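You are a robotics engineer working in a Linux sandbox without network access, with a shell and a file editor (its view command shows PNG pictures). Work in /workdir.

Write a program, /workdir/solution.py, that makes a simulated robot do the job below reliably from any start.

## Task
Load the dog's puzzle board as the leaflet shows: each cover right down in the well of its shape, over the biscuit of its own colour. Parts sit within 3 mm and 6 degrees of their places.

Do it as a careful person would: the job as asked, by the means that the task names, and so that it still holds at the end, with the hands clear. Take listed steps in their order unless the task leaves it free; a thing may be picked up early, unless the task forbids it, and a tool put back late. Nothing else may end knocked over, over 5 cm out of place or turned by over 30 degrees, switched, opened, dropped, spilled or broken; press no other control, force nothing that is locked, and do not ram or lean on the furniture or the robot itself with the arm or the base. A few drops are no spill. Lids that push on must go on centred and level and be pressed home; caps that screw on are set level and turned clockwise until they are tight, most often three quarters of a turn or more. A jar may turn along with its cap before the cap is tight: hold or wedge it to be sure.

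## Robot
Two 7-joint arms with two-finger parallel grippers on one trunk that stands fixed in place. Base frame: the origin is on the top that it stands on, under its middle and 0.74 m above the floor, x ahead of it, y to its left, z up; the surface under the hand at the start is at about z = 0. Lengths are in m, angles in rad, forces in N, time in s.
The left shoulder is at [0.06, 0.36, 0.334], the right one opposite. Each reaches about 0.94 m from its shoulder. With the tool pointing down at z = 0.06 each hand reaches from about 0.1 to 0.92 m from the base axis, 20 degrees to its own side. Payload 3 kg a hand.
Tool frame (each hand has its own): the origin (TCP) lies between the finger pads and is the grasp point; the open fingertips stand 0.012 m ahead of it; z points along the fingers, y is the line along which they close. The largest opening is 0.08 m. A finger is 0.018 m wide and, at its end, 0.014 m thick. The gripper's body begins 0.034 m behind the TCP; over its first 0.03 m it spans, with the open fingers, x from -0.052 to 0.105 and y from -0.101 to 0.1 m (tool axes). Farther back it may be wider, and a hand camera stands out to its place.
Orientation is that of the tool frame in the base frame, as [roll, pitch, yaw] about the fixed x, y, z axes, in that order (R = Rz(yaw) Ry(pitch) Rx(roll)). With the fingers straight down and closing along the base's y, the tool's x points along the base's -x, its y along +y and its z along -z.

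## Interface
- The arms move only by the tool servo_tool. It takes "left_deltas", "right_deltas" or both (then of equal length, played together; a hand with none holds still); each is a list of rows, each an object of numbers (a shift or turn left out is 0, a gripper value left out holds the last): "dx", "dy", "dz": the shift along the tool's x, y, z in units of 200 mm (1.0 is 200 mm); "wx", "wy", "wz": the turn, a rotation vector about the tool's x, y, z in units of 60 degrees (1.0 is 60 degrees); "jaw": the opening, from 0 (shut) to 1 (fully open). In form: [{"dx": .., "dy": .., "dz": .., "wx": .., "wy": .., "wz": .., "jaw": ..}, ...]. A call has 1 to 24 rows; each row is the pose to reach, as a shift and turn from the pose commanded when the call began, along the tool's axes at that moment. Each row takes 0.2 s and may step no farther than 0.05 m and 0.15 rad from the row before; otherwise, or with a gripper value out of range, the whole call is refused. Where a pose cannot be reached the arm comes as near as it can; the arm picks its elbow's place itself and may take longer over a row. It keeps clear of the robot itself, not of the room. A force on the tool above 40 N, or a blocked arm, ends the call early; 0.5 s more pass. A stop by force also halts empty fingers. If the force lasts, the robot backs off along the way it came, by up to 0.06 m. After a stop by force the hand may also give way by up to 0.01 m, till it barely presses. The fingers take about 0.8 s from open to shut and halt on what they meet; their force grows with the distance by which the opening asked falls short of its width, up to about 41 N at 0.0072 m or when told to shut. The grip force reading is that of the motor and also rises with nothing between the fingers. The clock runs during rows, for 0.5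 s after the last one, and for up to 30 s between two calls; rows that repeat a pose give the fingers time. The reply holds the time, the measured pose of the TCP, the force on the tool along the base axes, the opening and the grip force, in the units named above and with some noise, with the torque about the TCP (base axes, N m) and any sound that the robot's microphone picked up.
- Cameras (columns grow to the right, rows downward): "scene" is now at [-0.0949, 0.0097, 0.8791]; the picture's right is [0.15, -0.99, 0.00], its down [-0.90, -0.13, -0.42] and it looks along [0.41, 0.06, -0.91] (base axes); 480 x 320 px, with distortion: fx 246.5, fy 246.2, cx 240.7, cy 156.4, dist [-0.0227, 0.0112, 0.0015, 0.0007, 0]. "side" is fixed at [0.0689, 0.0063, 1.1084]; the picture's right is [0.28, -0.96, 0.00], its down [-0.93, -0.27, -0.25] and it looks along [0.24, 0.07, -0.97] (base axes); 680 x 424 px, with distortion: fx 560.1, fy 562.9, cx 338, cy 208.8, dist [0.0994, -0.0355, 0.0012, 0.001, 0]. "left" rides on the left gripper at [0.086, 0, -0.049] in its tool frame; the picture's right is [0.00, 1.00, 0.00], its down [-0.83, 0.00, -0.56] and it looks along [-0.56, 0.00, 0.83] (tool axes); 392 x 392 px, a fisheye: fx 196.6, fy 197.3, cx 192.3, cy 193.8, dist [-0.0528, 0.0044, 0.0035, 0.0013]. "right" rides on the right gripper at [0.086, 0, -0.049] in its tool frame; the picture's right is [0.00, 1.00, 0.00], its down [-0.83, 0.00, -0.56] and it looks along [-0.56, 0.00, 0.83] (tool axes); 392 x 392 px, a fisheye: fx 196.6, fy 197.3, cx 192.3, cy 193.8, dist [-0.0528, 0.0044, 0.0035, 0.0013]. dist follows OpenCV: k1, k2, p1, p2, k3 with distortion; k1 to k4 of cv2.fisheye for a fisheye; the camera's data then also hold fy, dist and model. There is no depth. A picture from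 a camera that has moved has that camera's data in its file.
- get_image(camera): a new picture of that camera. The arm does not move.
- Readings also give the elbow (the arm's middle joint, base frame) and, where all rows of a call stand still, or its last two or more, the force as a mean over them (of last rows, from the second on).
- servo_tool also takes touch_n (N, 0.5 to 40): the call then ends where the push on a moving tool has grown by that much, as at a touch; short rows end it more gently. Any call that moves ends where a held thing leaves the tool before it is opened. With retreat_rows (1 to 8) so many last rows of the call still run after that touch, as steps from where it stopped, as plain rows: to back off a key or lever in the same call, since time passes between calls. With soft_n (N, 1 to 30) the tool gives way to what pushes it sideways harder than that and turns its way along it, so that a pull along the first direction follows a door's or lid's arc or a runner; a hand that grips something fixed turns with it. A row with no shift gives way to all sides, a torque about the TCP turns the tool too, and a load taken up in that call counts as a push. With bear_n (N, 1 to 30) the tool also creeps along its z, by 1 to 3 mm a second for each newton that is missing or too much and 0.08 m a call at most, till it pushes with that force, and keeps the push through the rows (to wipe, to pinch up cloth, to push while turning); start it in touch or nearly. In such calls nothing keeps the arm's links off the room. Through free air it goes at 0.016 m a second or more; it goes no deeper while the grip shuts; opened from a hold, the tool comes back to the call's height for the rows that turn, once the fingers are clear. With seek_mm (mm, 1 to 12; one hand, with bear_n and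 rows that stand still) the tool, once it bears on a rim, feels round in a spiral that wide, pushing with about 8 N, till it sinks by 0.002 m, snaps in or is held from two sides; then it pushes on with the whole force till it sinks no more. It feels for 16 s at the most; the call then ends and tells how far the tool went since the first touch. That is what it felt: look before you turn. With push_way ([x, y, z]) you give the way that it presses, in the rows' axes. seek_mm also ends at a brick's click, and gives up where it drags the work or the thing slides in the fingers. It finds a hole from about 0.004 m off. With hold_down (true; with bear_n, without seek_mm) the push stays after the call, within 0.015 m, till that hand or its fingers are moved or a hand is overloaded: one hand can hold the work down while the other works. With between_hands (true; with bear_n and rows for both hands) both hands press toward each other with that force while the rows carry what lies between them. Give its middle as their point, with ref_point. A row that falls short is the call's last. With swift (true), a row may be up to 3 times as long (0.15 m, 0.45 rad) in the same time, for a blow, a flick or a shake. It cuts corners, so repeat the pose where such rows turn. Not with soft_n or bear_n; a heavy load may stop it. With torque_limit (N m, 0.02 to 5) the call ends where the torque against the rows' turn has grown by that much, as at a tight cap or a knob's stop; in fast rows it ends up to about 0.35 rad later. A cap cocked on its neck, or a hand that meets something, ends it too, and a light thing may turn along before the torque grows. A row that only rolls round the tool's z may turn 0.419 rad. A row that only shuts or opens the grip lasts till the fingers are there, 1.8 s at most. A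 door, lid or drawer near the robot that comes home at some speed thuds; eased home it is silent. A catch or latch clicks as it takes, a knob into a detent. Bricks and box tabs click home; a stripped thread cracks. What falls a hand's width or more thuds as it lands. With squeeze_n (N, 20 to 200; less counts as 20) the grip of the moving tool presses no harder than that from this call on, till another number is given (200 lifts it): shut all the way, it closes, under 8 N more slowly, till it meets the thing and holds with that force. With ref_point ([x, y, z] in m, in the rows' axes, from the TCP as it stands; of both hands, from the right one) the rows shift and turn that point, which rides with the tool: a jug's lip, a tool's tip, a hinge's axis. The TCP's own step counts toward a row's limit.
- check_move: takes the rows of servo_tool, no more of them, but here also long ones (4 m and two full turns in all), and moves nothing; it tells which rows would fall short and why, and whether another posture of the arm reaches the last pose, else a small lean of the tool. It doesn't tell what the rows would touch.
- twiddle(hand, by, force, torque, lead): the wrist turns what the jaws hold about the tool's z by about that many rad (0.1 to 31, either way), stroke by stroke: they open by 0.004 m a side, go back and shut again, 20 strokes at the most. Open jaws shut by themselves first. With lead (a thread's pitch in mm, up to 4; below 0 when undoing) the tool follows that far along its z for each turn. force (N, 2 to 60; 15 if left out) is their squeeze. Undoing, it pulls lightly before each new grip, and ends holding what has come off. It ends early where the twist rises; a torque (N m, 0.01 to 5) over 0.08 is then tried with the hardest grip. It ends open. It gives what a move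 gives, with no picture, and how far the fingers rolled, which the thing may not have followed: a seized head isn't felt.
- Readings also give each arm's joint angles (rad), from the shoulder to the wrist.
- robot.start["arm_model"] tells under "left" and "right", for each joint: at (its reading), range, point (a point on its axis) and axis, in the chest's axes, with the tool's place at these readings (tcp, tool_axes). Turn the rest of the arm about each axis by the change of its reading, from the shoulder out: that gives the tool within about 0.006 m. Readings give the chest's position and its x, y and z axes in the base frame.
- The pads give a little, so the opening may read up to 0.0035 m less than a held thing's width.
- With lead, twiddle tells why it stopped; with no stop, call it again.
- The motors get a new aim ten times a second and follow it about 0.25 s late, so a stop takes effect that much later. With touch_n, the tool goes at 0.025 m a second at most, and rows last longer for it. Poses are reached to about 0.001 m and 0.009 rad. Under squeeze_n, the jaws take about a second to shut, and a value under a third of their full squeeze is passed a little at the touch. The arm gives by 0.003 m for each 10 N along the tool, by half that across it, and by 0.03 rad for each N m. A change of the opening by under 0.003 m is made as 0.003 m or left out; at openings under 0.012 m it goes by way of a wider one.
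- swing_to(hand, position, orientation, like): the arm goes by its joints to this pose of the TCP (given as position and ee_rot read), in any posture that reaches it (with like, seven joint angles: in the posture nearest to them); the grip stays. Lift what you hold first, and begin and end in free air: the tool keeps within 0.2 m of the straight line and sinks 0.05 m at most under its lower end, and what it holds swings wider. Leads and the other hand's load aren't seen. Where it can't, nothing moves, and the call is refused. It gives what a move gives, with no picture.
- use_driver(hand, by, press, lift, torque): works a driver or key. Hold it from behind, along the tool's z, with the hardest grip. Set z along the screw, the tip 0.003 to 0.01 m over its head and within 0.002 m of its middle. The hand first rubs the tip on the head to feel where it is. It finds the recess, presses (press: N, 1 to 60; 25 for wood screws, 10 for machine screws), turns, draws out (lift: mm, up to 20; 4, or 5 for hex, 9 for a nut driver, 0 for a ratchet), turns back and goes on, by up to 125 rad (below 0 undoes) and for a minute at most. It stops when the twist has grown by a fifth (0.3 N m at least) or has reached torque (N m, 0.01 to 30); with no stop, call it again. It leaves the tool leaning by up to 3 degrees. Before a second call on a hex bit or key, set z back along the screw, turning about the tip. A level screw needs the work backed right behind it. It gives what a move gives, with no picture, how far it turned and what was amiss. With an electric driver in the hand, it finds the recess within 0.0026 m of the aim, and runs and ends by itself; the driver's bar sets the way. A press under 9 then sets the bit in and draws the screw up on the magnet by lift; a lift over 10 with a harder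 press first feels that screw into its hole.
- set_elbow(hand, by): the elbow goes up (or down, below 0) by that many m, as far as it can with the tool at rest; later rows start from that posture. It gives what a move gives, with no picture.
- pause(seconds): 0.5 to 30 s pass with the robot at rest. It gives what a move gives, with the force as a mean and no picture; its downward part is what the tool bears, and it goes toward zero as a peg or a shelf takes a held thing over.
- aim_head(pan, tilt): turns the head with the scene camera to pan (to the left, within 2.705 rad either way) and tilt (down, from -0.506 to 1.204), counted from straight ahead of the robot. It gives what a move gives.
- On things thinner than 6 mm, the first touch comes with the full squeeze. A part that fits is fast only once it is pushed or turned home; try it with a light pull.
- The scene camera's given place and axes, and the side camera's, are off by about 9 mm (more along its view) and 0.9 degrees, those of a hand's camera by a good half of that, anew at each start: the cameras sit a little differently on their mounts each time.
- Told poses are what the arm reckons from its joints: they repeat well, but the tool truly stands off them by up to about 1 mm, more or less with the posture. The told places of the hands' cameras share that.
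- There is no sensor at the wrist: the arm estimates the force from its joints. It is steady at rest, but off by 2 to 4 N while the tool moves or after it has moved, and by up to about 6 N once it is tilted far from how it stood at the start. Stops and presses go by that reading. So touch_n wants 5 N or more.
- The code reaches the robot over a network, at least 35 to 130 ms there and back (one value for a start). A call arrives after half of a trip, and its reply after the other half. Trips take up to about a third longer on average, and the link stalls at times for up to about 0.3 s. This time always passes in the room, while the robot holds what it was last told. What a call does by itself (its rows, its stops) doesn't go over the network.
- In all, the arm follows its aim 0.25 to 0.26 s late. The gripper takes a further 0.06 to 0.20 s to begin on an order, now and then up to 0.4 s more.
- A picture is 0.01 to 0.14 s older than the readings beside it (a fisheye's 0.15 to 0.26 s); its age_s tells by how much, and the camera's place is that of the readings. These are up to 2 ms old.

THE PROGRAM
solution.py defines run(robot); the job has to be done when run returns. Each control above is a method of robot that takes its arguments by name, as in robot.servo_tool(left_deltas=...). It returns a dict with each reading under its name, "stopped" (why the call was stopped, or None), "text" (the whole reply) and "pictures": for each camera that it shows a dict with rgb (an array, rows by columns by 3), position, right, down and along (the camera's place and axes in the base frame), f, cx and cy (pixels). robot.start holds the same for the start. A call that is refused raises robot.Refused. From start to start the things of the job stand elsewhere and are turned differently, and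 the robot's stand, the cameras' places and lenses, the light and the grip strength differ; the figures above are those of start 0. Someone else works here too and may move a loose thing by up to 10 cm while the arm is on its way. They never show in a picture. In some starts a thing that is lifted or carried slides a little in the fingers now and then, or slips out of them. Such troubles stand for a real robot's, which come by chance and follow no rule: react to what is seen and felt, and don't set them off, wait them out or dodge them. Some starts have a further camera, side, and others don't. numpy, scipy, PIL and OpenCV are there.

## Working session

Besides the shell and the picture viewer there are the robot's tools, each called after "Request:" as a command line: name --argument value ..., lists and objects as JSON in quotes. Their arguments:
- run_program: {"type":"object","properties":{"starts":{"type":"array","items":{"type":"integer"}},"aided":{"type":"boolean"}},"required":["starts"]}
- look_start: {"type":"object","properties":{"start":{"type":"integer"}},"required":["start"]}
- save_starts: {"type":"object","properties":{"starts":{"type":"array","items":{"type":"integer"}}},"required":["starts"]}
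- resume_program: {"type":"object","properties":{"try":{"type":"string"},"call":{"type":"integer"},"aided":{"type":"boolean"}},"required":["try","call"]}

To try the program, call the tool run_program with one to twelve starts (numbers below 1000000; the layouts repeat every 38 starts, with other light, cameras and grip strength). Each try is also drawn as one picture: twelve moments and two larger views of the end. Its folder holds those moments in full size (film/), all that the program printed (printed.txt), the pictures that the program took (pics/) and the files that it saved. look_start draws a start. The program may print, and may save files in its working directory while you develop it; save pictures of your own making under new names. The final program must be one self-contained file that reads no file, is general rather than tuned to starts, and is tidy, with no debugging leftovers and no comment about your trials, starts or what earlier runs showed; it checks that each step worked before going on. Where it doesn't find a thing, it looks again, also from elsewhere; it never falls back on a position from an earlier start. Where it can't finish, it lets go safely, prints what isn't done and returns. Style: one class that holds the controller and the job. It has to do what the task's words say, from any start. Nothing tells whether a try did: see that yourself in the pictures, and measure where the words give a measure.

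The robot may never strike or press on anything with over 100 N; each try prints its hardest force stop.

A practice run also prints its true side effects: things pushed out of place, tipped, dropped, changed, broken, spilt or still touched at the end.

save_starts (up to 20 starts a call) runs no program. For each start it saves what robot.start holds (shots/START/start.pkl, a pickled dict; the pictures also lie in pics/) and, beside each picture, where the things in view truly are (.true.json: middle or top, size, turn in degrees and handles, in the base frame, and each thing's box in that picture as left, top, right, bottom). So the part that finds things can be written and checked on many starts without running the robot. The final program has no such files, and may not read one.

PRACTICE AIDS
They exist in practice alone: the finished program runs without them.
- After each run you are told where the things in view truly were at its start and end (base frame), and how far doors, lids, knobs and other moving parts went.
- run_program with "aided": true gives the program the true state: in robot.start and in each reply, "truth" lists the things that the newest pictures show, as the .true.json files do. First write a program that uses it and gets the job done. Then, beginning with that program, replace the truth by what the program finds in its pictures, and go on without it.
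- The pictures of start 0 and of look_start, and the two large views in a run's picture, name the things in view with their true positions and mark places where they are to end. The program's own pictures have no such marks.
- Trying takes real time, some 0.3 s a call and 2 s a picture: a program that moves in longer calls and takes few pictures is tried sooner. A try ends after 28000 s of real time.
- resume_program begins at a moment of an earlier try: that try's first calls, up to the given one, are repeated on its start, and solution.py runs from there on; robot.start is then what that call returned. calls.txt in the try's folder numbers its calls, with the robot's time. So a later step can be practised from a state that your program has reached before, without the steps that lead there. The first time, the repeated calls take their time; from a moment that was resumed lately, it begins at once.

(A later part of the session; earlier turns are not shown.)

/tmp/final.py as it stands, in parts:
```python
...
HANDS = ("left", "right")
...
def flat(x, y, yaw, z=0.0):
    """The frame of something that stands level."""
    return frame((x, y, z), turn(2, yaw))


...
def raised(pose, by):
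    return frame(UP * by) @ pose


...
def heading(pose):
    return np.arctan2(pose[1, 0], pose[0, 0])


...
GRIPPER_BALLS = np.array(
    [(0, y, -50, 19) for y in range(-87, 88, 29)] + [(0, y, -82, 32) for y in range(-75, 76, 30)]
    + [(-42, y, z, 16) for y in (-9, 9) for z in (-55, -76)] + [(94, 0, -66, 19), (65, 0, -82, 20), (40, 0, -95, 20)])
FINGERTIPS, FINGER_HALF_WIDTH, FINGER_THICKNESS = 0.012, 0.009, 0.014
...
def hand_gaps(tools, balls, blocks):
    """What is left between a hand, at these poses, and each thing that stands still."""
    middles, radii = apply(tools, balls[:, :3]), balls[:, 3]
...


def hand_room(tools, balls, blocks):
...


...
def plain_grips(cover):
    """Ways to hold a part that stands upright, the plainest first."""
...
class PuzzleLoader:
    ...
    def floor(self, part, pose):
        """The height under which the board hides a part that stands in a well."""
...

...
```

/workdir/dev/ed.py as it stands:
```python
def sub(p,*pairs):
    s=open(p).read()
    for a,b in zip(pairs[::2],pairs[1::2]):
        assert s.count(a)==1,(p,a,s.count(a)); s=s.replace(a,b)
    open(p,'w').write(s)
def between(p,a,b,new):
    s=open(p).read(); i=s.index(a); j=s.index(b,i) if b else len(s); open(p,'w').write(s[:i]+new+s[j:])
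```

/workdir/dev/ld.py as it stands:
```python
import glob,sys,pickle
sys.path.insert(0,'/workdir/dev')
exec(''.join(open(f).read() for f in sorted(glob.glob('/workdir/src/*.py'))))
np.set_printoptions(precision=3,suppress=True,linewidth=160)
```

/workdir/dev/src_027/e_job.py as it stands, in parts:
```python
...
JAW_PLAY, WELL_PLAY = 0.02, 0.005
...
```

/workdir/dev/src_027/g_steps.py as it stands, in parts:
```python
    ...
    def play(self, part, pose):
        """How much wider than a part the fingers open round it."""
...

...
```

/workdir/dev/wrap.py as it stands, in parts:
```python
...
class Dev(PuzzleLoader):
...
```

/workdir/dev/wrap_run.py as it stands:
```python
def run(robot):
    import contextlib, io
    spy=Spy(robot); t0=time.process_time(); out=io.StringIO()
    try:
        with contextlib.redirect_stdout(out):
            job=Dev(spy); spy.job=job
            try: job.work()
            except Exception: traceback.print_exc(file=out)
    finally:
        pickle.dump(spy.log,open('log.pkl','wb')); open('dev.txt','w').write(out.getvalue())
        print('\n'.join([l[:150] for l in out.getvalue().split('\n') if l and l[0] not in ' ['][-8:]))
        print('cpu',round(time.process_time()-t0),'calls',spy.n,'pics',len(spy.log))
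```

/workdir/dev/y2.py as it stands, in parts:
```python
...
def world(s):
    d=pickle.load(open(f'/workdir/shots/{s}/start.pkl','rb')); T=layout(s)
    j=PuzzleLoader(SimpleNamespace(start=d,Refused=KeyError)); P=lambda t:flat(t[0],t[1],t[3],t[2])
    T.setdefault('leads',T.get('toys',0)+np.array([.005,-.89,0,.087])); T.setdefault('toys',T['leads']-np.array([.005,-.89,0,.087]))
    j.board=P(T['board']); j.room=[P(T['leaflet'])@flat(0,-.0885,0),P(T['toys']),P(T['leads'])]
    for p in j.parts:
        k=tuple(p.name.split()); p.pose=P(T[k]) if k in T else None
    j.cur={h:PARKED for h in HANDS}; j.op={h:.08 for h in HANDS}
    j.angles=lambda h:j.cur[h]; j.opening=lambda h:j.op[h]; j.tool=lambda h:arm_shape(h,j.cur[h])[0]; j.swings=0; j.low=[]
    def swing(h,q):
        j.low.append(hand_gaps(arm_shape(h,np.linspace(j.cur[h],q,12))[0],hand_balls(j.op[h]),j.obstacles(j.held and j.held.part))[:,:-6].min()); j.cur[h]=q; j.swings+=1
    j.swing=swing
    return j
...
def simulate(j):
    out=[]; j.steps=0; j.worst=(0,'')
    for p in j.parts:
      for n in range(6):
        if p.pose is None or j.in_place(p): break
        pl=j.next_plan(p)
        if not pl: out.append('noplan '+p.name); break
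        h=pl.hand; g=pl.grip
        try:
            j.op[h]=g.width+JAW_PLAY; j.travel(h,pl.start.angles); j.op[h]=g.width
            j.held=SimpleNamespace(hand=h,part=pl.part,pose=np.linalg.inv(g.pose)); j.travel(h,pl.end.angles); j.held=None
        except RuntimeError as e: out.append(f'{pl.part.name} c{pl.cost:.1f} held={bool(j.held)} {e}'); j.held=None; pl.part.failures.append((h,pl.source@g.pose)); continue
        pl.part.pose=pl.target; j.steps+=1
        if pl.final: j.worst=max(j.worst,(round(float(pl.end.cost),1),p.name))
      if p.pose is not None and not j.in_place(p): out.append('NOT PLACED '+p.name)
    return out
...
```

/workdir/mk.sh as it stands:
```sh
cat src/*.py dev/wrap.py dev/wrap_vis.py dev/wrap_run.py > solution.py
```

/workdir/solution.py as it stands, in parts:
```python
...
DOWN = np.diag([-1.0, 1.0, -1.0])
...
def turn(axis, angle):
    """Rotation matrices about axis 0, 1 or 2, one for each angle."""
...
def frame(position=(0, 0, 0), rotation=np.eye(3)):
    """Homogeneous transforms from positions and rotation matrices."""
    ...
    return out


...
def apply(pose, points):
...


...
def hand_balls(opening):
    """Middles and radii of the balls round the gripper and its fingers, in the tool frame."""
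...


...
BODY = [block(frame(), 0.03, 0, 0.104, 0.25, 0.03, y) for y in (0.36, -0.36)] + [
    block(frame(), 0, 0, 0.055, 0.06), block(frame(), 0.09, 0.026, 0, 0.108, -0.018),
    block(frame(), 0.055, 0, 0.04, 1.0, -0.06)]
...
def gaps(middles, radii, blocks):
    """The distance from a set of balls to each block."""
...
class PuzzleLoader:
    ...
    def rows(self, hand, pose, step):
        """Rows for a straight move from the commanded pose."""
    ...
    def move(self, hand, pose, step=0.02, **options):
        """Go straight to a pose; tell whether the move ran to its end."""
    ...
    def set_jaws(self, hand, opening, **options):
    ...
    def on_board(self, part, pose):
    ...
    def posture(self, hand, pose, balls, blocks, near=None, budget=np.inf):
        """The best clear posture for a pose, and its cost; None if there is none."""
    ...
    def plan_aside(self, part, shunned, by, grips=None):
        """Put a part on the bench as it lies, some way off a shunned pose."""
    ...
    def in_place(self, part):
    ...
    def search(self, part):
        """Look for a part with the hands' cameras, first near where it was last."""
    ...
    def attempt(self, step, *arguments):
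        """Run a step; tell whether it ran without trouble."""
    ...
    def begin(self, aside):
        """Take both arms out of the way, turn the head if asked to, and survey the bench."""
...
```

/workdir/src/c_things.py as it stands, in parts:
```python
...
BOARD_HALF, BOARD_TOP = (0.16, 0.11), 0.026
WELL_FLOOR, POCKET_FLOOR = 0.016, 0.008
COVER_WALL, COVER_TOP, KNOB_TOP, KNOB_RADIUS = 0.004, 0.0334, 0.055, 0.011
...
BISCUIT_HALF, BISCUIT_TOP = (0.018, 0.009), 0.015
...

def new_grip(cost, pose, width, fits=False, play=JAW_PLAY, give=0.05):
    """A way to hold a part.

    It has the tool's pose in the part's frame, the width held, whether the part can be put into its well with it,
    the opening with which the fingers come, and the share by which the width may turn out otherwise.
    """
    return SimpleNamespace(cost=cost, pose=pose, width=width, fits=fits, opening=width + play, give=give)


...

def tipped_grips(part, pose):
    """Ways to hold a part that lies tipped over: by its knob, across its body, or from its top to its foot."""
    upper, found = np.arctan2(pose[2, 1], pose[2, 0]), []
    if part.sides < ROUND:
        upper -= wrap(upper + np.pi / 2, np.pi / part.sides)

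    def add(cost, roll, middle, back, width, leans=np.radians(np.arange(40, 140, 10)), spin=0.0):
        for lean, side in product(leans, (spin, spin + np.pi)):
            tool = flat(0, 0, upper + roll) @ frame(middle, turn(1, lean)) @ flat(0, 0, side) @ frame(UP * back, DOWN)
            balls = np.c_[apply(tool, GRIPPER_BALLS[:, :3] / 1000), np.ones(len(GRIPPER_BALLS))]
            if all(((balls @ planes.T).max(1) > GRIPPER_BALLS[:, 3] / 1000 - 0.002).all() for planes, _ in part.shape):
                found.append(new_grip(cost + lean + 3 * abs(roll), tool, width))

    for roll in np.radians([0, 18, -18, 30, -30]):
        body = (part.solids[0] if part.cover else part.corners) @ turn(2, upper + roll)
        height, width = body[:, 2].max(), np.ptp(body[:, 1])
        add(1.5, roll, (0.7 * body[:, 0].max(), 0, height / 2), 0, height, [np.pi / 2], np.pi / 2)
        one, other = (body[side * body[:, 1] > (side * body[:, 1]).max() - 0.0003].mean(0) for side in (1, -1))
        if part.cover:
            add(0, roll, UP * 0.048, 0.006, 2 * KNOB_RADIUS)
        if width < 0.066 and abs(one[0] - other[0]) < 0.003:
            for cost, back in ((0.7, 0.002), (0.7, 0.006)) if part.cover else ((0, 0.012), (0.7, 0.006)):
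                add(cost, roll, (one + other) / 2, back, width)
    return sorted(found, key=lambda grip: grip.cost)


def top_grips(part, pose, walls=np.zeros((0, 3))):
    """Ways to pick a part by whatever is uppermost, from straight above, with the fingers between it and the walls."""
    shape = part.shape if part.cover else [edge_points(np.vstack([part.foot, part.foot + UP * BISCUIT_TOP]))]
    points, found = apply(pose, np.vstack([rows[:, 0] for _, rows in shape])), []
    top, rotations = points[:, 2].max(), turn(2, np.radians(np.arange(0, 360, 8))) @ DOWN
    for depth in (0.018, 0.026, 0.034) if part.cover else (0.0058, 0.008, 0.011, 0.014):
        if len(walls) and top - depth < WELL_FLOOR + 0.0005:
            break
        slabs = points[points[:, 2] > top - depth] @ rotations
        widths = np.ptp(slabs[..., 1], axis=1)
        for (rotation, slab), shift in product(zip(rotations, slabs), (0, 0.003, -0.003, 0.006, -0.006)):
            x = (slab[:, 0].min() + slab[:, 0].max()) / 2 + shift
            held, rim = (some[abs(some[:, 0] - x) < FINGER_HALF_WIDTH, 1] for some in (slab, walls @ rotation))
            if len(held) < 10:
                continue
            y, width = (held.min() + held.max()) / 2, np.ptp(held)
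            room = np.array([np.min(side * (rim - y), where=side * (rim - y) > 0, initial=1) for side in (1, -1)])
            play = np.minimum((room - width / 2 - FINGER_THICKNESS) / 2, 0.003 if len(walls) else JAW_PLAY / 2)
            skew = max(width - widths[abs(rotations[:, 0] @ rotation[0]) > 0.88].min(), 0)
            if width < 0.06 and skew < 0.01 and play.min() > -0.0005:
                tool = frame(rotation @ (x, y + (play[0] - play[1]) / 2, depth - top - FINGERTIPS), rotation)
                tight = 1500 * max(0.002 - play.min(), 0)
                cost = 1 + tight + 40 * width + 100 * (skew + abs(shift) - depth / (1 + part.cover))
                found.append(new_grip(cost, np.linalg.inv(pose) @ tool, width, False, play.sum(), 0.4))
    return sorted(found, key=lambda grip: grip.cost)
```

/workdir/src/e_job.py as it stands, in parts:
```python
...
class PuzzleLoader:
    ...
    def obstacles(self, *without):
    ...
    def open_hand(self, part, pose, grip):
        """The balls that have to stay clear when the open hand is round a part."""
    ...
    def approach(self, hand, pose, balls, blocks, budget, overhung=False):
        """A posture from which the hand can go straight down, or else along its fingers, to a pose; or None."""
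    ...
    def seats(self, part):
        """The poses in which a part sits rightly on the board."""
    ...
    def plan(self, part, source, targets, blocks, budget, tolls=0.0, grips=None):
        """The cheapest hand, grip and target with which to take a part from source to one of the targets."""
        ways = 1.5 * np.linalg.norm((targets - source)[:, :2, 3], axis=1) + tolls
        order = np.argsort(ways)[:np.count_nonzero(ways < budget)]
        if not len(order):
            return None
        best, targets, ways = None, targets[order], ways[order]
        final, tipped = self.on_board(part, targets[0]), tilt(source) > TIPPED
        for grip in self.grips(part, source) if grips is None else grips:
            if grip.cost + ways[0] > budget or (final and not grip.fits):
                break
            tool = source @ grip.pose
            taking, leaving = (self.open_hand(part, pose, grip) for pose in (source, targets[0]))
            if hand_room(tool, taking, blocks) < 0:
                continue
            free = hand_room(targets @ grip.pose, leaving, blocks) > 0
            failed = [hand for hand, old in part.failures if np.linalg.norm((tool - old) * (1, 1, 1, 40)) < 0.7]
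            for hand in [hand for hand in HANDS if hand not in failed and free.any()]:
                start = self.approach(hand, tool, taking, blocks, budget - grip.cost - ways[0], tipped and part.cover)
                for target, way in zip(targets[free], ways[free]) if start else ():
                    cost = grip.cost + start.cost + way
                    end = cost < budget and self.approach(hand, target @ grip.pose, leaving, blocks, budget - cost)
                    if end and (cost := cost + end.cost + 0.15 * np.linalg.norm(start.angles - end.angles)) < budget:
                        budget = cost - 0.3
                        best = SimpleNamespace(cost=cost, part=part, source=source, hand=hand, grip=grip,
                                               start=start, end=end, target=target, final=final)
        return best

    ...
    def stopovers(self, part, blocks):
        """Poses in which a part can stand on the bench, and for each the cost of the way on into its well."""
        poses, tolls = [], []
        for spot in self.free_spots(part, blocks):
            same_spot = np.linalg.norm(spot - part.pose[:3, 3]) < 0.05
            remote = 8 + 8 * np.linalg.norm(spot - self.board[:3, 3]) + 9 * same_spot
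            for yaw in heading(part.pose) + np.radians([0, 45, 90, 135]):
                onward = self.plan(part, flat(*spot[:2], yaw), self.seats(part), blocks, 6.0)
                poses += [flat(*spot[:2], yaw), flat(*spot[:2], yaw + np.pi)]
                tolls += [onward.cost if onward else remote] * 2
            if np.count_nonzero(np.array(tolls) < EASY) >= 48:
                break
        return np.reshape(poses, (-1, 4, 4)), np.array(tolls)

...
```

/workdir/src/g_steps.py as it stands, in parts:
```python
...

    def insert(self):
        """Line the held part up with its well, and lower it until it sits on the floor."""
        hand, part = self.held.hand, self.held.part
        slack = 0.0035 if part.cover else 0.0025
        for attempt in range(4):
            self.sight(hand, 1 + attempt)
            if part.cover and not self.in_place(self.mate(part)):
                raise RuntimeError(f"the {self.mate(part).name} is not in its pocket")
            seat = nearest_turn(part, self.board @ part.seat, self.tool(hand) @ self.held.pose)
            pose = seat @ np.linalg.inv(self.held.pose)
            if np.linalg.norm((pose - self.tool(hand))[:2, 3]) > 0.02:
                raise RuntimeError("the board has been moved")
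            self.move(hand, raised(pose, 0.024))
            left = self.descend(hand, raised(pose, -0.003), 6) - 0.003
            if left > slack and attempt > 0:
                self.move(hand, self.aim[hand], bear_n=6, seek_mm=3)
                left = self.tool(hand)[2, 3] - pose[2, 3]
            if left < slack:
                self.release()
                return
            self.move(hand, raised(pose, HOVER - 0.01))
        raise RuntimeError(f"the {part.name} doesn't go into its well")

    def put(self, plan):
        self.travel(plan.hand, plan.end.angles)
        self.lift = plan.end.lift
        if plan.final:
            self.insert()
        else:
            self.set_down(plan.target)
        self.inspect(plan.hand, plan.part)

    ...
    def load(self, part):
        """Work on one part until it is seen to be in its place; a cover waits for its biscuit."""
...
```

```bash
cd /workdir && d=runs/029_start124; sed -n '84,150p' $d/calls.txt | awk '{printf "%s:%s ",$1,$4}'; echo; cat > dev/z4.py <<'P'
exec(open('/workdir/dev/y2.py').read().rsplit("\nif __name__",1)[0])
j=world(10); p=j.parts[0]; b0=j.board; print(b0[:3,3],np.degrees(heading(b0)))
B=j.obstacles(p)
for dx,dy in ((0,0),(.002,0),(-.002,0),(0,.002),(0,-.002),(0,-.005)):
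    j.board=flat(dx,dy,0)@b0; B=j.obstacles(p); o=[]
    for T in j.seats(p):
      for g in plain_grips(False)[:1]:
        tool=T@g.pose; G=hand_gaps(tool,GRIPPER_BALLS/1000,B)
        o.append((round(1000*G.min(),1),int(G.argmin()-len(B)),[(h,(a:=j.approach(h,tool,GRIPPER_BALLS/1000,B,9)) and round(float(a.cost),1)) for h in HANDS]))
    print(dx,dy,o)
P
OMP_NUM_THREADS=1 python dev/z4.py; python - <<'P'
import json,glob
for n in (98,112,117,131,135,149):
    f=glob.glob(f'/workdir/runs/029_start124/pics/{n:03d}_*.json')[0]; print(n,[round(x,3) for x in json.load(open(f))['position']])
P
```

```text
84:servo_tool 85:servo_tool 86:swing_to 87:swing_to 88:servo_tool 89:servo_tool 90:servo_tool 91:pause 92:get_image 93:servo_tool 94:swing_to 95:pause 96:get_image 97:servo_tool 98:check_move 99:servo_tool 100:servo_tool 101:servo_tool 102:swing_to 103:swing_to 104:servo_tool 105:servo_tool 106:servo_tool 107:pause 108:get_image 109:servo_tool 110:swing_to 111:pause 112:get_image 113:servo_tool 114:check_move 115:servo_tool 116:servo_tool 117:servo_tool 118:swing_to 119:swing_to 120:servo_tool 121:servo_tool 122:servo_tool 123:pause 124:get_image 125:servo_tool 126:swing_to 127:pause 128:get_image 129:servo_tool 130:check_move 131:servo_tool 132:servo_tool 133:servo_tool 134:swing_to 135:swing_to 136:servo_tool 137:servo_tool 138:servo_tool 139:pause 140:get_image 141:servo_tool 142:swing_to 143:pause 144:get_image 145:servo_tool 146:check_move 147:servo_tool 148:servo_tool 149:servo_tool 150:swing_to 
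[ 0.244 -0.149  0.   ] -177.0
0 0 [(np.float64(-16.0), 1, [('left', None), ('right', None)]), (np.float64(-16.0), 1, [('left', None), ('right', None)])]
0.002 0 [(np.float64(-14.5), 1, [('left', None), ('right', None)]), (np.float64(-14.5), 1, [('left', None), ('right', None)])]
-0.002 0 [(np.float64(-17.5), 1, [('left', None), ('right', None)]), (np.float64(-17.5), 1, [('left', None), ('right', None)])]
0 0.002 [(np.float64(-14.7), 1, [('left', None), ('right', None)]), (np.float64(-14.7), 1, [('left', None), ('right', None)])]
0 -0.002 [(np.float64(-17.3), 1, [('left', None), ('right', None)]), (np.float64(-17.3), 1, [('left', None), ('right', None)])]
0 -0.005 [(np.float64(-19.3), 1, [('left', None), ('right', None)]), (np.float64(-19.3), 1, [('left', None), ('right', None)])]
98 [0.385, -0.281, 0.091]
112 [0.429, -0.354, 0.091]
117 [0.278, -0.251, 0.12]
131 [0.325, -0.315, 0.119]
135 [0.326, -0.314, 0.119]
149 [0.258, -0.251, 0.119]
```

```bash
cd /workdir && cat dev/truth.py | head -40; cat > dev/z5.py <<'P'
exec(open('/workdir/dev/y2.py').read().rsplit("\nif __name__",1)[0])
for s in range(38):
    j=world(s); o=[]; miss=[p.name for p in j.parts if p.pose is None]
    for p in j.parts: p.pose=None
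    for p in j.parts:
        B=j.obstacles(p); best=[]
        for g in plain_grips(p.cover):
            if not g.fits or g.cost>1: break
            for T in j.seats(p):
                balls=j.open_hand(p,T,g); tool=T@g.pose; room=hand_gaps(tool,balls,B)[len(B):-1].min()
                best.append((room,g,T,balls))
        best.sort(key=lambda b:-b[0]); ok=None
        for room,g,T,balls in best:
            if room<0: break
            ok=[h for h in HANDS if hand_room(T@g.pose,balls,B)>0 and j.approach(h,T@g.pose,balls,B,4)]
            if ok: break
        if not ok or room<.02: o.append(f'{p.name} {1000*room:.0f} {ok}')
        p.pose=j.board@p.seat
    print(s,j.board[:2,3],round(np.degrees(heading(j.board))),o,'unknown',miss if miss else '',flush=True)
P
OMP_NUM_THREADS=1 python dev/z5.py | cut -c1-200
```

```text
import json,glob,numpy as np
COV={'round cover':'green','square cover':'red','six-sided cover':'black','three-sided cover':'yellow','five-sided cover':'white'}
ORDER=['green','red','black','yellow','white']
def label(things,T=None):
    """truth list -> dict with axis-centred positions"""
    T={} if T is None else T
    bones=[t for t in things if t['name']=='bone biscuit']
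    for i,t in enumerate(things):
        n=t['name']; c=np.array(t['centre'],float); a=np.radians(t['yaw'])
        if n=='bone biscuit':
            if len(bones)==5: col=ORDER[[id(b) for b in bones].index(id(t))]
            elif i+1<len(things) and things[i+1]['name'] in COV and (i==0 or things[i-1]['name']!='bone biscuit'): col=COV[things[i+1]['name']]
            else: continue
            T.setdefault((col,'biscuit'),np.r_[c[:2],t['foot_top_z'][0],a])
        elif n in COV:
            col=COV[n]
            off={'yellow':0.0125,'white':0.0032}.get(col,0)
            c[:2]-=off*np.array([-np.sin(a),np.cos(a)])
            T[(col,'cover')]=np.r_[c[:2],t['foot_top_z'][0],a]
        else: T[{'puzzle board':'board','leaflet':'leaflet','dog toys carton':'toys','dog leads carton':'leads'}[n]]=np.r_[c[:2],0,a]
    return T
def layout(s):
    T={}
    Ls=[json.load(open(f))['things'] for f in glob.glob(f'/workdir/shots/{s}/pics/*.true.json')]
    for L in sorted(Ls,key=lambda L:-len(L)): label(L,T)
    return T
0 [0.37  0.045] -91 [] unknown 
1 [ 0.37  -0.005] -91 [] unknown 
2 [ 0.369 -0.04 ] -91 [] unknown 
3 [0.368 0.025] -177 [] unknown 
4 [0.3   0.038] 174 [] unknown 
5 [ 0.45  -0.093] -87 [] unknown 
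6 [ 0.385 -0.05 ] -90 [] unknown 
7 [0.405 0.052] -84 [] unknown 
8 [ 0.236 -0.045] -2 ["green biscuit 6 ['left', 'right']"] unknown 
9 [ 0.435 -0.05 ] -90 [] unknown 
10 [ 0.244 -0.149] -177 ['black biscuit -16 None'] unknown ['black biscuit']
11 [ 0.381 -0.095] -175 [] unknown 
12 [0.385 0.   ] -90 [] unknown 
13 [ 0.428 -0.015] -84 [] unknown 
14 [0.369 0.016] 3 [] unknown 
15 [0.335 0.   ] -90 [] unknown 
16 [ 0.316 -0.031] 11 [] unknown 
17 [0.373 0.005] 3 [] unknown 
18 [ 0.372 -0.006] -88 [] unknown 
19 [0.36  0.043] -177 [] unknown 
20 [0.343 0.003] -90 [] unknown 
21 [0.435 0.05 ] -90 [] unknown 
22 [ 0.417 -0.096] -101 [] unknown 
23 [ 0.385 -0.05 ] -90 [] unknown 
24 [ 0.282 -0.081] -180 [] unknown 
25 [ 0.385 -0.05 ] -90 [] unknown 
26 [ 0.462 -0.036] -92 [] unknown 
27 [ 0.385 -0.005] -88 [] unknown 
28 [ 0.373 -0.106] -85 [] unknown 
29 [0.446 0.061] -93 [] unknown 
30 [0.304 0.042] -161 [] unknown 
31 [ 0.358 -0.138] -164 [] unknown 
32 [0.402 0.011] -90 [] unknown 
33 [0.343 0.004] -92 [] unknown 
34 [ 0.312 -0.022] -159 [] unknown 
35 [0.362 0.005] -89 [] unknown 
36 [ 0.385 -0.05 ] -90 [] unknown 
37 [ 0.427 -0.045] -89 [] unknown 
```

```bash
cd /workdir && cat > dev/wrap_foot.py <<'P'
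def work(s):
    s.begin(0); p=s.parts[0]; B=s.obstacles(); G=GRIPPER_BALLS/1000; seat=(s.board@p.seat)[:3,3]; print('seat',seat.round(4))
    for h in HANDS:
        for yaw in (0,np.pi):
            T=flat(.24,seat[1],yaw+.05,.09)@frame(rotation=DOWN); o=s.posture(h,T,hand_balls(.023),B)
            if not o: print(h,yaw,'none'); continue
            s.set_jaws(h,.023)
            if not s.attempt(s.travel,h,o.angles): continue
            for lean in (0,15,30):
                R=turn(2,.05)@turn(1,np.radians(lean))@turn(2,yaw)@DOWN
                def ok(x):
                    global TXT
                    TXT=s.robot._r.check_move(**{h+'_deltas':s.rows(h,frame((x,seat[1],.029),R),.02)})['text']; return 'fall short' not in TXT
                a,b=.08,.24
                if not ok(b): print('R',h,round(yaw),lean,'never',TXT[:150]); continue
                for _ in range(7):
                    m=(a+b)/2
                    if ok(m): b=m
                    else: a=m
                ok(a); P=frame((b,seat[1],.029),R)
                print('R',h,round(yaw),lean,'x',round(b,3),'model gap',round(1000*gaps(apply(P,G[:,:3]),G[:,3],BODY).min()),TXT[:160].replace('\n',' '))
Dev.work=work
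P
sh mk.sh && cat dev/wrap_foot.py >> solution.py; grep -ln "0.104\|foot" dev/*.py | head -20
```

```text
dev/final_029.py
dev/t7.py
dev/t8.py
dev/top.py
dev/truth.py
dev/wrap.py
dev/x7.py
```

Request:
run_program --starts '[124]' --aided true

```text
start 124: the program ran to its end; ended at 78 s after 136 calls; force stops 0; side effects: none; picture: runs/030_start124/film.png
truly, at the start (base frame, m): puzzle board middle [0.244, -0.149, 0.013], turned -177.0 degrees; bone biscuit middle [0.304, -0.362, 0.008], turned -84.0 degrees; round cover middle [0.399, 0.098, 0.028], turned -159.0 degrees; bone biscuit middle [0.124, 0.099, 0.008], turned -74.0 degrees; square cover middle [0.387, -0.391, 0.028], turned -10.0 degrees; bone biscuit middle [0.214, -0.603, 0.008], turned 100.0 degrees; six-sided cover middle [0.291, 0.166, 0.028], turned 142.0 degrees; bone biscuit middle [0.198, -0.333, 0.008], turned -120.0 degrees; three-sided cover middle [0.306, -0.511, 0.028], turned -120.0 degrees; bone biscuit middle [0.211, 0.197, 0.008], turned 25.0 degrees; five-sided cover middle [0.374, 0.326, 0.028], turned -63.0 degrees; leaflet middle [0.56, -0.15, 0.133], turned -93.0 degrees; dog toys carton middle [0.565, 0.3, 0.045], turned -93.0 degrees; dog leads carton middle [0.57, -0.59, 0.045], turned -88.0 degrees
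truly, at the end (base frame, m): puzzle board middle [0.244, -0.149, 0.013], turned -177.0 degrees; bone biscuit middle [0.304, -0.362, 0.008], turned -84.0 degrees; round cover middle [0.399, 0.098, 0.028], turned -159.0 degrees; bone biscuit middle [0.124, 0.099, 0.008], turned -74.0 degrees; square cover middle [0.387, -0.391, 0.028], turned -10.0 degrees; bone biscuit middle [0.214, -0.603, 0.008], turned 100.0 degrees; six-sided cover middle [0.291, 0.166, 0.028], turned 142.0 degrees; bone biscuit middle [0.198, -0.333, 0.008], turned -120.0 degrees; three-sided cover middle [0.306, -0.511, 0.028], turned -120.0 degrees; bone biscuit middle [0.211, 0.197, 0.008], turned 25.0 degrees; five-sided cover middle [0.374, 0.326, 0.028], turned -63.0 degrees; leaflet middle [0.56, -0.15, 0.133], turned -93.0 degrees
R left 3 15 x 0.145 model gap 1 left hand would fall short: row 6 (row 6: the arm would meet the robot's body; short by 0.004 m and 0.0 rad; no clear 
R left 3 30 x 0.133 model gap 1 left hand would fall short: row 7 (row 7: the arm would meet the robot's body; short by 0.004 m and 0.017 rad; no clea
R right 0 0 x 0.162 model gap -2 right hand would fall short: row 5 (row 5: the arm would meet the robot's body; short by 0.004 m and 0.0 rad; no clea
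R right 0 15 x 0.146 model gap 2 right hand would fall short: row 6 (row 6: the arm would meet the robot's body; short by 0.004 m and 0.0 rad; no clea
R right 0 30 never right hand would fall short: row 5 (row 5: joint 5, 6 at its end (1 is at the shoulder); short by 0.011 m and 0.105 rad; another po
R right 3 0 x 0.159 model gap -5 right hand would fall short: row 6 (row 6: the arm would meet the robot's body; short by 0.004 m and 0.0 rad; no clea
R right 3 15 x 0.145 model gap 1 right hand would fall short: row 6 (row 6: the arm would meet the robot's body; short by 0.004 m and 0.0 rad; no clea
R right 3 30 never right hand would fall short: row 5 (row 5: joint 5, 6 at its end (1 is at the shoulder); short by 0.011 m and 0.105 rad; another po
cpu 6 calls 44 pics 7
```

```bash
cd /workdir && grep -E "^(R|seat|left|right)" runs/030_start124/dev.txt | cut -c1-60; python - <<'P'
import re
t=open('/workdir/runs/030_start124/dev.txt').read()
print([l for l in t.split('\n') if l.startswith('R')][0])
P
```

```text
seat [ 0.1444 -0.2032  0.008 ]
R left 0 0 x 0.158 model gap -6 left hand would fall short: 
R left 0 15 x 0.145 model gap 1 left hand would fall short: 
R left 0 30 x 0.133 model gap 1 left hand would fall short: 
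R left 3 0 x 0.161 model gap -3 left hand would fall short: 
R left 3 15 x 0.145 model gap 1 left hand would fall short: 
R left 3 30 x 0.133 model gap 1 left hand would fall short: 
R right 0 0 x 0.162 model gap -2 right hand would fall short
R right 0 15 x 0.146 model gap 2 right hand would fall short
R right 0 30 never right hand would fall short: row 5 (row 5
R right 3 0 x 0.159 model gap -5 right hand would fall short
R right 3 15 x 0.145 model gap 1 right hand would fall short
R right 3 30 never right hand would fall short: row 5 (row 5
R left 0 0 x 0.158 model gap -6 left hand would fall short: row 6 (row 6: the arm would meet the robot's body; short by 0.003 m and 0.0 rad; no clear posture reaches the last pose from here; i
```

```bash
cd /workdir && python - <<'P'
exec(open('dev/ed.py').read())
between('src/c_things.py','def new_grip(','def tipped_grips','''def new_grip(cost, pose, width, drop=None, play=JAW_PLAY, give=0.05):
    """A way to hold a part.

    It has the tool's pose in the part's frame, the width held, the height over its seat to which the part can be
    lowered in it (None if it can't), the opening with which the fingers come, and the share by which the width may
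    turn out otherwise.
    """
    return SimpleNamespace(cost=cost, pose=pose, width=width, drop=drop, opening=width + play, give=give)


@cache
def plain_grips(cover):
    """Ways to hold a part that stands upright, the plainest first."""
    found = []

    def add(cost, yaw, lean, shift, lowest, width, drop=None):
        z = lowest + FINGERTIPS * np.cos(lean) + FINGER_HALF_WIDTH * abs(np.sin(lean))
        pose = flat(0, 0, np.radians(yaw)) @ frame((shift, 0, 0.05 if cover else z), turn(1, lean) @ DOWN)
        found.append(new_grip(cost, pose, width, drop))

    if cover:
        for yaw, lean in product(range(0, 360, 20), np.radians([0, 15, -15, 30, -30, 42])):
            add(3 * abs(lean), yaw, lean, 0.002 * np.sin(lean), 0, 2 * KNOB_RADIUS, 0)
    else:
        # Fingers that hold a biscuit by its ends don't fit into a well, and stop on the board.
        length, breadth = 2 * np.array(BISCUIT_HALF)
        for yaw, lean in product((0, 180), np.radians([0, 22, -22, 32, -32])):
            shift, cost = 0.007 * np.sin(lean), 3 * abs(lean)
            add(cost + 2 * (lean != 0), yaw, lean, shift, 0.009, breadth, 0)
            add(cost + 4.5, yaw + 90, lean, shift, 0.011, length, BOARD_TOP - POCKET_FLOOR - 0.011)
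        slants = list(product((0, 15, -15, 30, -34, 40, 50), (0, 0.005, -0.005, 0.01, -0.01)))
        slants += [(lean, np.sign(lean) * shift) for lean in (-34, 50) for shift in (0.013, 0.0155, 0.02)]
        for yaw, skew, (lean, shift) in product(range(0, 360, 90), (0, 12, -12, 24, -24), slants):
            by_ends, lean = yaw % 180 > 0, np.radians(lean)
            cost = 1 + 0.3 * by_ends + abs(skew) / 25 + 1.5 * abs(lean) + (220 if by_ends else 100) * abs(shift)
            if not by_ends or abs(shift) < 0.016:
                add(cost, yaw + skew, lean, shift, 0.003, length if by_ends else breadth)
    return sorted(found, key=lambda grip: grip.cost)


''')
sub('src/c_things.py',"width, False, play.sum(), 0.4)","width, None, play.sum(), 0.4)")
sub('src/e_job.py','''            if grip.cost + ways[0] > budget or (final and not grip.fits):
                break
            tool = source @ grip.pose
''','''            if grip.cost + ways[0] > budget or (final and grip.drop is None):
                continue
            tool = source @ grip.pose
''',
"self.seats(part), blocks, 6.0)","self.seats(part), blocks, 7.5)",
'''        poses, tolls = [], []
''','''        poses, tolls, leads_on = [], [], False
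''',
'''                tolls += [onward.cost if onward else remote] * 2
''','''                tolls += [onward.cost if onward else remote] * 2
                leads_on = leads_on or bool(onward)
''',
"return np.reshape(poses, (-1, 4, 4)), np.array(tolls)","return np.reshape(poses, (-1, 4, 4)), np.array(tolls) + (0 if leads_on else np.inf)")
sub('src/g_steps.py','''    def insert(self):
        """Line the held part up with its well, and lower it until it sits on the floor."""''','''    def insert(self, drop):
        """Line the held part up with its well, and lower it to the floor, or to the drop that its grip leaves."""''',
"pose = seat @ np.linalg.inv(self.held.pose)","pose = raised(seat, drop) @ np.linalg.inv(self.held.pose)",
"bear_n=6, seek_mm=3)","bear_n=6, seek_mm=3, push_way=(-pose[2, :3]).tolist())",
"self.insert()","self.insert(plan.grip.drop)")
sub('dev/y2.py',"        k=tuple(p.name.split()); p.pose=P(T[k]) if k in T else None\n","        k=tuple(p.name.split()); p.pose=P(T[k]) if k in T else flat(.214,-.603,1.745)\n","j.op[h]=g.width+JAW_PLAY","j.op[h]=g.opening",
"round(float(pl.end.cost),1),p.name","round(float(pl.end.cost+g.cost),1),p.name")
P
grep -n "\.fits" src/*.py dev/wrap.py dev/wrap_vis.py; OMP_NUM_THREADS=1 python dev/y2.py 10 8 24 34
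```

```text
10 14s steps 14 worst (3.7, 'black biscuit') swings 128 rrt 2 low 16
8 15s steps 14 worst (4.5, 'green biscuit') swings 139 rrt 11 low 12
24 10s steps 14 worst (1.7, 'black cover') swings 137 rrt 0 low 17
34 9s steps 15 worst (1.3, 'white cover') swings 157 rrt 1 low 13
```

```bash
cd /workdir && cat > dev/wrap_force.py <<'P'
_load=Dev.load; _grips=Dev.grips; _insert=Dev.insert; MODE=[None]
def grips(s,part,pose):
    G=_grips(s,part,pose); w,lean=MODE[0]
    return [g if g.drop is None else SimpleNamespace(**dict(vars(g),cost=0)) for g in G if g.drop is None or abs(g.width-w)<.001 and abs(abs(np.degrees(np.arcsin(g.pose[2,0])))-lean)<1]
Dev.grips=grips
def load(s,part):
    if part.cover or s.in_place(part) or s.robot.n>900: return
    i=[p.name for p in s.parts].index(part.name)
    for k,m in enumerate(((.018,(22,32)[i%2]),(.036,(0,22,0,32,0)[i]))):
        MODE[0]=m
        if k and part.pose is not None and (pl:=s.plan_aside(part,part.pose,.05)):
            if not s.attempt(s.carry,pl): s.attempt(s.let_go)
        print('   MODE',m); _load(s,part)
Dev.load=load
_descend=Dev.descend; ONCE=[1]
def descend(s,hand,pose,force):
    left=_descend(s,hand,pose,force)
    if ONCE and s.held and force==6 and s.on_board(s.held.part,pose) and pose[2,2]>-.95:
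        ONCE.pop(); a=s.tool(hand); s.move(hand,s.aim[hand],bear_n=6,seek_mm=3,push_way=(-pose[2,:3]).tolist()); print('   pushed',(1000*(s.tool(hand)-a)[:3,3]).round(1),s.state[hand+'_contact_force'])
    return left
Dev.descend=descend
P
sh mk.sh && cat dev/wrap_force.py >> solution.py
```

```text
(no output)
```

Request:
run_program --starts '[126,127]' --aided true

```text
start 126: the program ran to its end; ended at 332 s after 249 calls; force stops 0; side effects: none; picture: runs/031_start126/film.png
truly, at the start (base frame, m): puzzle board middle [0.385, 0.0, 0.013], turned -90.0 degrees; bone biscuit middle [0.155, -0.231, 0.008], turned -125.0 degrees; round cover middle [0.508, 0.217, 0.028], turned -39.0 degrees; bone biscuit middle [0.256, 0.221, 0.008], turned -128.0 degrees; square cover middle [0.49, -0.222, 0.028], turned 5.0 degrees; bone biscuit middle [0.247, -0.36, 0.008], turned 124.0 degrees; six-sided cover middle [0.403, 0.232, 0.028], turned -81.0 degrees; bone biscuit middle [0.375, -0.209, 0.008], turned 132.0 degrees; three-sided cover middle [0.41, -0.433, 0.028], turned -120.0 degrees; bone biscuit middle [0.342, 0.321, 0.008], turned 170.0 degrees; five-sided cover middle [0.374, 0.443, 0.028], turned 92.0 degrees; leaflet middle [0.669, 0.0, 0.133], turned -90.0 degrees; dog leads carton middle [0.62, -0.44, 0.045], turned -88.0 degrees; dog toys carton middle [0.615, 0.45, 0.045], turned -93.0 degrees
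truly, at the end (base frame, m): puzzle board middle [0.385, 0.0, 0.013], turned -90.0 degrees; bone biscuit middle [0.435, 0.101, 0.016], turned -90.0 degrees; round cover middle [0.508, 0.217, 0.028], turned -39.0 degrees; bone biscuit middle [0.435, 0.0, 0.016], turned -90.0 degrees; square cover middle [0.49, -0.222, 0.028], turned 5.0 degrees; bone biscuit middle [0.436, -0.103, 0.016], turned 91.0 degrees; six-sided cover middle [0.403, 0.232, 0.028], turned -81.0 degrees; bone biscuit middle [0.323, 0.06, 0.016], turned 90.0 degrees; three-sided cover middle [0.41, -0.433, 0.028], turned -120.0 degrees; bone biscuit middle [0.334, -0.061, 0.016], turned 91.0 degrees; five-sided cover middle [0.374, 0.443, 0.028], turned 92.0 degrees
Not in place: black cover, red cover, green cover, white cover, yellow cover
cpu 19 calls 249 pics 37

start 127: the program ran to its end; ended at 281 s after 204 calls; force stops 0; side effects: none; picture: runs/031_start127/film.png
truly, at the start (base frame, m): puzzle board middle [0.428, -0.015, 0.013], turned -84.0 degrees; bone biscuit middle [0.378, -0.232, 0.008], turned 108.0 degrees; round cover middle [0.416, 0.245, 0.028], turned 3.0 degrees; bone biscuit middle [0.229, 0.182, 0.008], turned 132.0 degrees; square cover middle [0.443, -0.267, 0.028], turned -113.0 degrees; bone biscuit middle [0.273, -0.281, 0.008], turned -84.0 degrees; six-sided cover middle [0.43, 0.353, 0.028], turned -76.0 degrees; bone biscuit middle [0.214, -0.096, 0.008], turned 137.0 degrees; three-sided cover middle [0.375, -0.379, 0.028], turned 117.0 degrees; bone biscuit middle [0.321, 0.32, 0.008], turned 86.0 degrees; five-sided cover middle [0.304, 0.429, 0.028], turned -37.0 degrees; dog toys carton middle [0.615, 0.45, 0.045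], turned -93.0 degrees; leaflet middle [0.669, 0.0, 0.133], turned -90.0 degrees; dog leads carton middle [0.62, -0.44, 0.045], turned -88.0 degrees
truly, at the end (base frame, m): puzzle board middle [0.429, -0.016, 0.013], turned -84.0 degrees; bone biscuit middle [0.467, 0.092, 0.016], turned -83.0 degrees; round cover middle [0.416, 0.245, 0.028], turned 3.0 degrees; bone biscuit middle [0.479, -0.011, 0.016], turned 96.0 degrees; square cover middle [0.443, -0.267, 0.028], turned -113.0 degrees; bone biscuit middle [0.493, -0.111, 0.016], turned -85.0 degrees; six-sided cover middle [0.43, 0.353, 0.028], turned -76.0 degrees; bone biscuit middle [0.361, 0.036, 0.016], turned 97.0 degrees; three-sided cover middle [0.375, -0.379, 0.028], turned 117.0 degrees; bone biscuit middle [0.384, -0.081, 0.016], turned -83.0 degrees; five-sided cover middle [0.304, 0.429, 0.028], turned -37.0 degrees
Trouble: the red biscuit doesn't lie as it seemed to
Not in place: black cover, red cover, green cover, white cover, yellow cover
cpu 17 calls 204 pics 33
```

```bash
cd /workdir; for s in 126 127; do grep -E "MODE|pushed|STUDY|Trouble|^\[|down:|TRUTH|SEEK|STOP|NOT|SEAT|sight|ODD" runs/031_start$s/dev.txt | sed -e 's/biscuit//' -e 's/final=//' -e 's/^ *\[[0-9]*\] //' -e 's/share.*//' -e 's/board.*true/true/' | cut -c1-110; echo; done
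```

```text
   MODE (0.018, 22)
t=40 black  left False cost 4.0 lean 30 w36 sh0
down: left 1.8 [-0.5, -0.4, 2.0] opening 0.0348
t=71 black  left True cost 1.0 lean 22 w18 sh3
p10 sight [-0.   0.2  1.1 -1.   0.1] 0.79 true [ 2.3  0.2  0.8 -0.9] 1
down: left 2.4 [-1.7, -1.8, -0.9] opening 0.0168
SEEK None e left tool went since the first touch: [0.0035, 0.0007, 0.0] chest position: [-0.0, -0.0, 0.3342] c
   pushed [ 3.2  0.3 -0.2] [-0.7, 0.8, 5.6]
p11 inspect SEAT est [ 2.6  0.5  0.  -0.7] ok=False true [3. 0. 0. 0.] 
t=115 black  right False cost 3.9 lean 0 w18 sh1
p12 inspect SEAT est [ 3.   0.2  0.  -1. ] ok=False true [3. 0. 0. 0.] 
down: left 3.6 [1.5, 0.7, 1.3] opening 0.0168
t=142 black  left True cost 1.0 lean 22 w18 sh3
p15 sight [-0.4  0.4 -0.2 -0.4 -0. ] 0.66 true [ 1.3  0.   0.7 -0.8] 0
down: left 3.0 [-1.0, -0.3, -1.5] opening 0.017
p16 inspect SEAT est [-0.1 -0.6 -0.   0. ] ok=True true [ 1. -1.  0.  1.] 
t=172 black  left False cost 1.8 lean -0 w19 sh0
p17 inspect SEAT est [-0.  -1.2 -0.   0.1] ok=True true [ 1. -1.  0.  1.] 
   MODE (0.036, 0)
   MODE (0.018, 32)
t=176 red  right True cost 1.0 lean 32 w18 sh4
p19 sight [-0.   0.1 -0.  -0.7 -0.3] 0.89 true [-0.1 -0.   0.7  0. ] 0
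down: left 3.2 [1.2, 0.0, 0.2] opening 0.0167
p20 inspect SEAT est [ 0.   0.4 -0.  -0.6] ok=True true [ 0. -0.  0.  0.] 
t=207 red  right False cost 2.7 lean 0 w18 sh0
p21 inspect SEAT est [ 0.1  0.5 -0.  -1. ] ok=True true [ 0. -0.  0.  0.] 
   MODE (0.036, 22)
   MODE (0.018, 22)
t=211 green  left True cost 2.2 lean -22 w18 sh3
p23 sight [-0.2  0.  -0.1 -0.2  0. ] 0.69 true [ 0.1 -0.  -0.   0.1] 0
down: left 3.3 [-1.0, -1.2, 1.6] opening 0.017
p24 inspect SEAT est [ 0.1 -0.9 -0.   0.7] ok=True true [ 0. -1.  0.  0.] 
t=246 green  left False cost 2.2 lean -0 w18 sh0
p25 inspect SEAT est [-0.2 -1.2  0.  -0.6] ok=True true [ 0. -1.  0.  0.] 
   MODE (0.036, 0)
   MODE (0.018, 32)
t=252 white  left True cost 1.2 lean 32 w18 sh4
p27 sight [-0.1  0.2  0.4 -0.1  0.3] 0.82 true [1.8 0.5 0.8 0.3] 0
down: left 2.7 [-0.1, -1.0, -0.9] opening 0.017
p28 inspect SEAT est [ 0.2 -0.3 -0.   0.1] ok=True true [ 1. -1.  0.  0.] 
t=282 white  left False cost 2.2 lean 0 w19 sh0
p29 inspect SEAT est [ 0.2 -0.4  0.  -1. ] ok=True true [ 1. -1.  0.  0.] 
   MODE (0.036, 32)
   MODE (0.018, 22)
t=287 yellow  left True cost 1.1 lean 22 w18 sh3
p31 sight [-0.4  0.2 -0.  -1.   0.2] 0.75 true [ 0.4 -0.4  0.7 -0.1] 0
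down: left 3.0 [-0.6, -0.2, 2.0] opening 0.017
p32 inspect SEAT est [-0.1  0.2  0.  -0.4] ok=True true [0. 0. 0. 0.] 
t=314 yellow  right False cost 3.5 lean -0 w19 sh1
p33 inspect SEAT est [-0.1  0.5  0.  -0.7] ok=True true [0. 0. 0. 0.] 
   MODE (0.036, 0)

   MODE (0.018, 22)
t=40 black  left True cost 1.0 lean -22 w18 sh3
p8 sight [-0.8  0.1 -0.4 -1.4 -0.1] 0.7 true [ 0.8  0.4 -0.3 -0.2] 0
down: left 3.6 [0.1, 0.1, 0.6] opening 0.0171
SEEK None ool went since the first touch: [0.0031, 0.0004, -0.0001] chest position: [0.0001, -0.0001, 0.334] c
   pushed [ 3.4 -0.1 -0.4] [1.2, 2.7, 5.6]
p9 inspect SEAT est [ 1.9 -1.  -0.  -1.2] ok=True true [ 3.6  1.2  0.  -1. ] 
t=90 black  right False cost 3.2 lean -0 w18 sh1
p10 inspect SEAT est [ 2.   0.5 -0.  -2.5] ok=True true [ 3.6  1.2  0.  -1. ] 
   MODE (0.036, 0)
   MODE (0.018, 32)
t=101 red  left True cost 1.2 lean 32 w18 sh4
TRUTH moved red  58 mm from [0.229 0.182 0.   ] to [0.206 0.129 0.   ] turn 1 tilt 0
t=111 red  left True cost 1.1 lean 32 w18 sh4
p13 sight [ 0.6 -0.   0.6  0.1 -0.2] 0.83 true [ 1.6  0.   1.1 -0.2] 1
down: left 2.7 [-1.7, 1.5, 2.5] opening 0.0168
p14 inspect ODD est tilt 90 true 0 [ 0.479 -0.011  0.016] centre err [-1.  -1.3  0.7] 
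t=136 red  right False cost 2.5 lean 2 w16 sh13
p15 inspect SEAT est [ 0.6 -0.9 -0.   0.4] ok=True true [ 0.3 -0.2  0.   0. ] 
Trouble: the red  doesn't lie as it seemed to
t=151 red  left False cost 3.1 lean -0 w19 sh0
p17 inspect SEAT est [ 0.4 -1.1 -0.   0.7] ok=True true [ 0.3 -0.2  0.   0. ] 
   MODE (0.036, 22)
   MODE (0.018, 22)
t=157 green  left True cost 1.6 lean 22 w18 sh3
p19 sight [ 0.2  0.2  0.6 -1.   0.3] 0.72 true [1.7 0.3 0.6 0.4] 1
down: left 2.5 [-0.7, 0.3, 3.4] opening 0.0171
p20 inspect SEAT est [-0.7  0.9 -0.   2.1] ok=True true [-1.1  1.3  0.   1. ] 
t=188 green  left False cost 2.6 lean -0 w18 sh0
p21 inspect SEAT est [-0.5  0.6 -0.   1.3] ok=True true [-1.1  1.3  0.   1. ] 
   MODE (0.036, 0)
   MODE (0.018, 32)
t=192 white  right True cost 2.0 lean 32 w18 sh4
p23 sight [-0.4 -0.2 -1.  -0.7  0. ] 0.63 true [ 0.3  0.8  0.1 -0.2] 1
down: left 3.7 [-1.1, 0.2, 3.6] opening 0.0168
p24 inspect SEAT est [-0.   0.8 -0.  -0.1] ok=True true [0.4 0.1 0.  1. ] 
t=230 white  right False cost 2.2 lean 0 w18 sh0
p25 inspect SEAT est [0.1 0.4 0.  0.4] ok=True true [0.4 0.1 0.  1. ] 
   MODE (0.036, 32)
   MODE (0.018, 22)
t=235 yellow  left True cost 0.9 lean 22 w18 sh3
p27 sight [-0.2  0.2 -0.6 -0.8  0.2] 0.78 true [ 0.1  0.1 -0.2  0.1] 1
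down: left 3.5 [-1.4, -0.9, 1.9] opening 0.0168
p28 inspect SEAT est [ 0.1 -0.6 -0.   0. ] ok=True true [-0.1 -1.2  0.   1. ] 
t=263 yellow  right False cost 3.0 lean -0 w18 sh1
p29 inspect SEAT est [ 0.2 -0.2 -0.   0.5] ok=True true [-0.1 -1.2  0.   1. ] 
   MODE (0.036, 0)
```

```bash
cd /workdir && python - <<'P'
import re,glob,numpy as np
R={'b':[],'c':[]}
for f in glob.glob('runs/0[23]*/dev.txt'):
    kind=None
    for l in open(f):
        if l[0]=='[': kind='b' if 'biscuit' in l else 'c'; fin='final=True' in l; prev=''
        m=re.search(r'SEAT est \[(.*?)\] ok=(\w+) true \[(.*?)\]',l)
        if m and fin and 'down' in prev:
            e=np.array(m[1].split(),float); t=np.array(m[3].split(),float)
            if abs(e[2])<1 and np.hypot(*e[:2])<6: R[kind].append((np.hypot(*e[:2]),np.hypot(*t[:2]),np.hypot(*(e-t)[:2]),abs(e[3]),abs(t[3])))
        prev=l
for k,v in R.items():
    v=np.array(v); print(k,len(v)); print(np.percentile(v,[50,90,97,99,100],axis=0).round(2))
P
python - <<'P'
exec(open('/workdir/dev/ed.py').read())
sub('/workdir/dev/wrap_force.py',"enumerate(((.018,(22,32)[i%2]),(.036,(0,22,0,32,0)[i])))","enumerate(((.036,(0,22,0,32,0)[i]),))","ONCE=[1]","ONCE=[]")
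P
sh mk.sh && cat dev/wrap_force.py >> solution.py
```

```text
b 128
[[ 0.62  1.    0.6   0.5   0.  ]
 [ 1.34  1.7   1.17  1.43  1.  ]
 [ 1.63  2.06  1.37 13.87 14.08]
 [ 1.98  2.29  1.56 72.46 72.85]
 [ 2.82  3.    1.98 85.6  85.  ]]
c 128
[[0.57 0.92 0.81 0.2  0.  ]
 [1.12 1.48 1.44 0.5  1.  ]
 [1.92 1.86 2.16 0.6  1.  ]
 [2.84 2.01 2.94 0.85 1.  ]
 [3.31 2.06 3.64 1.   1.  ]]
```

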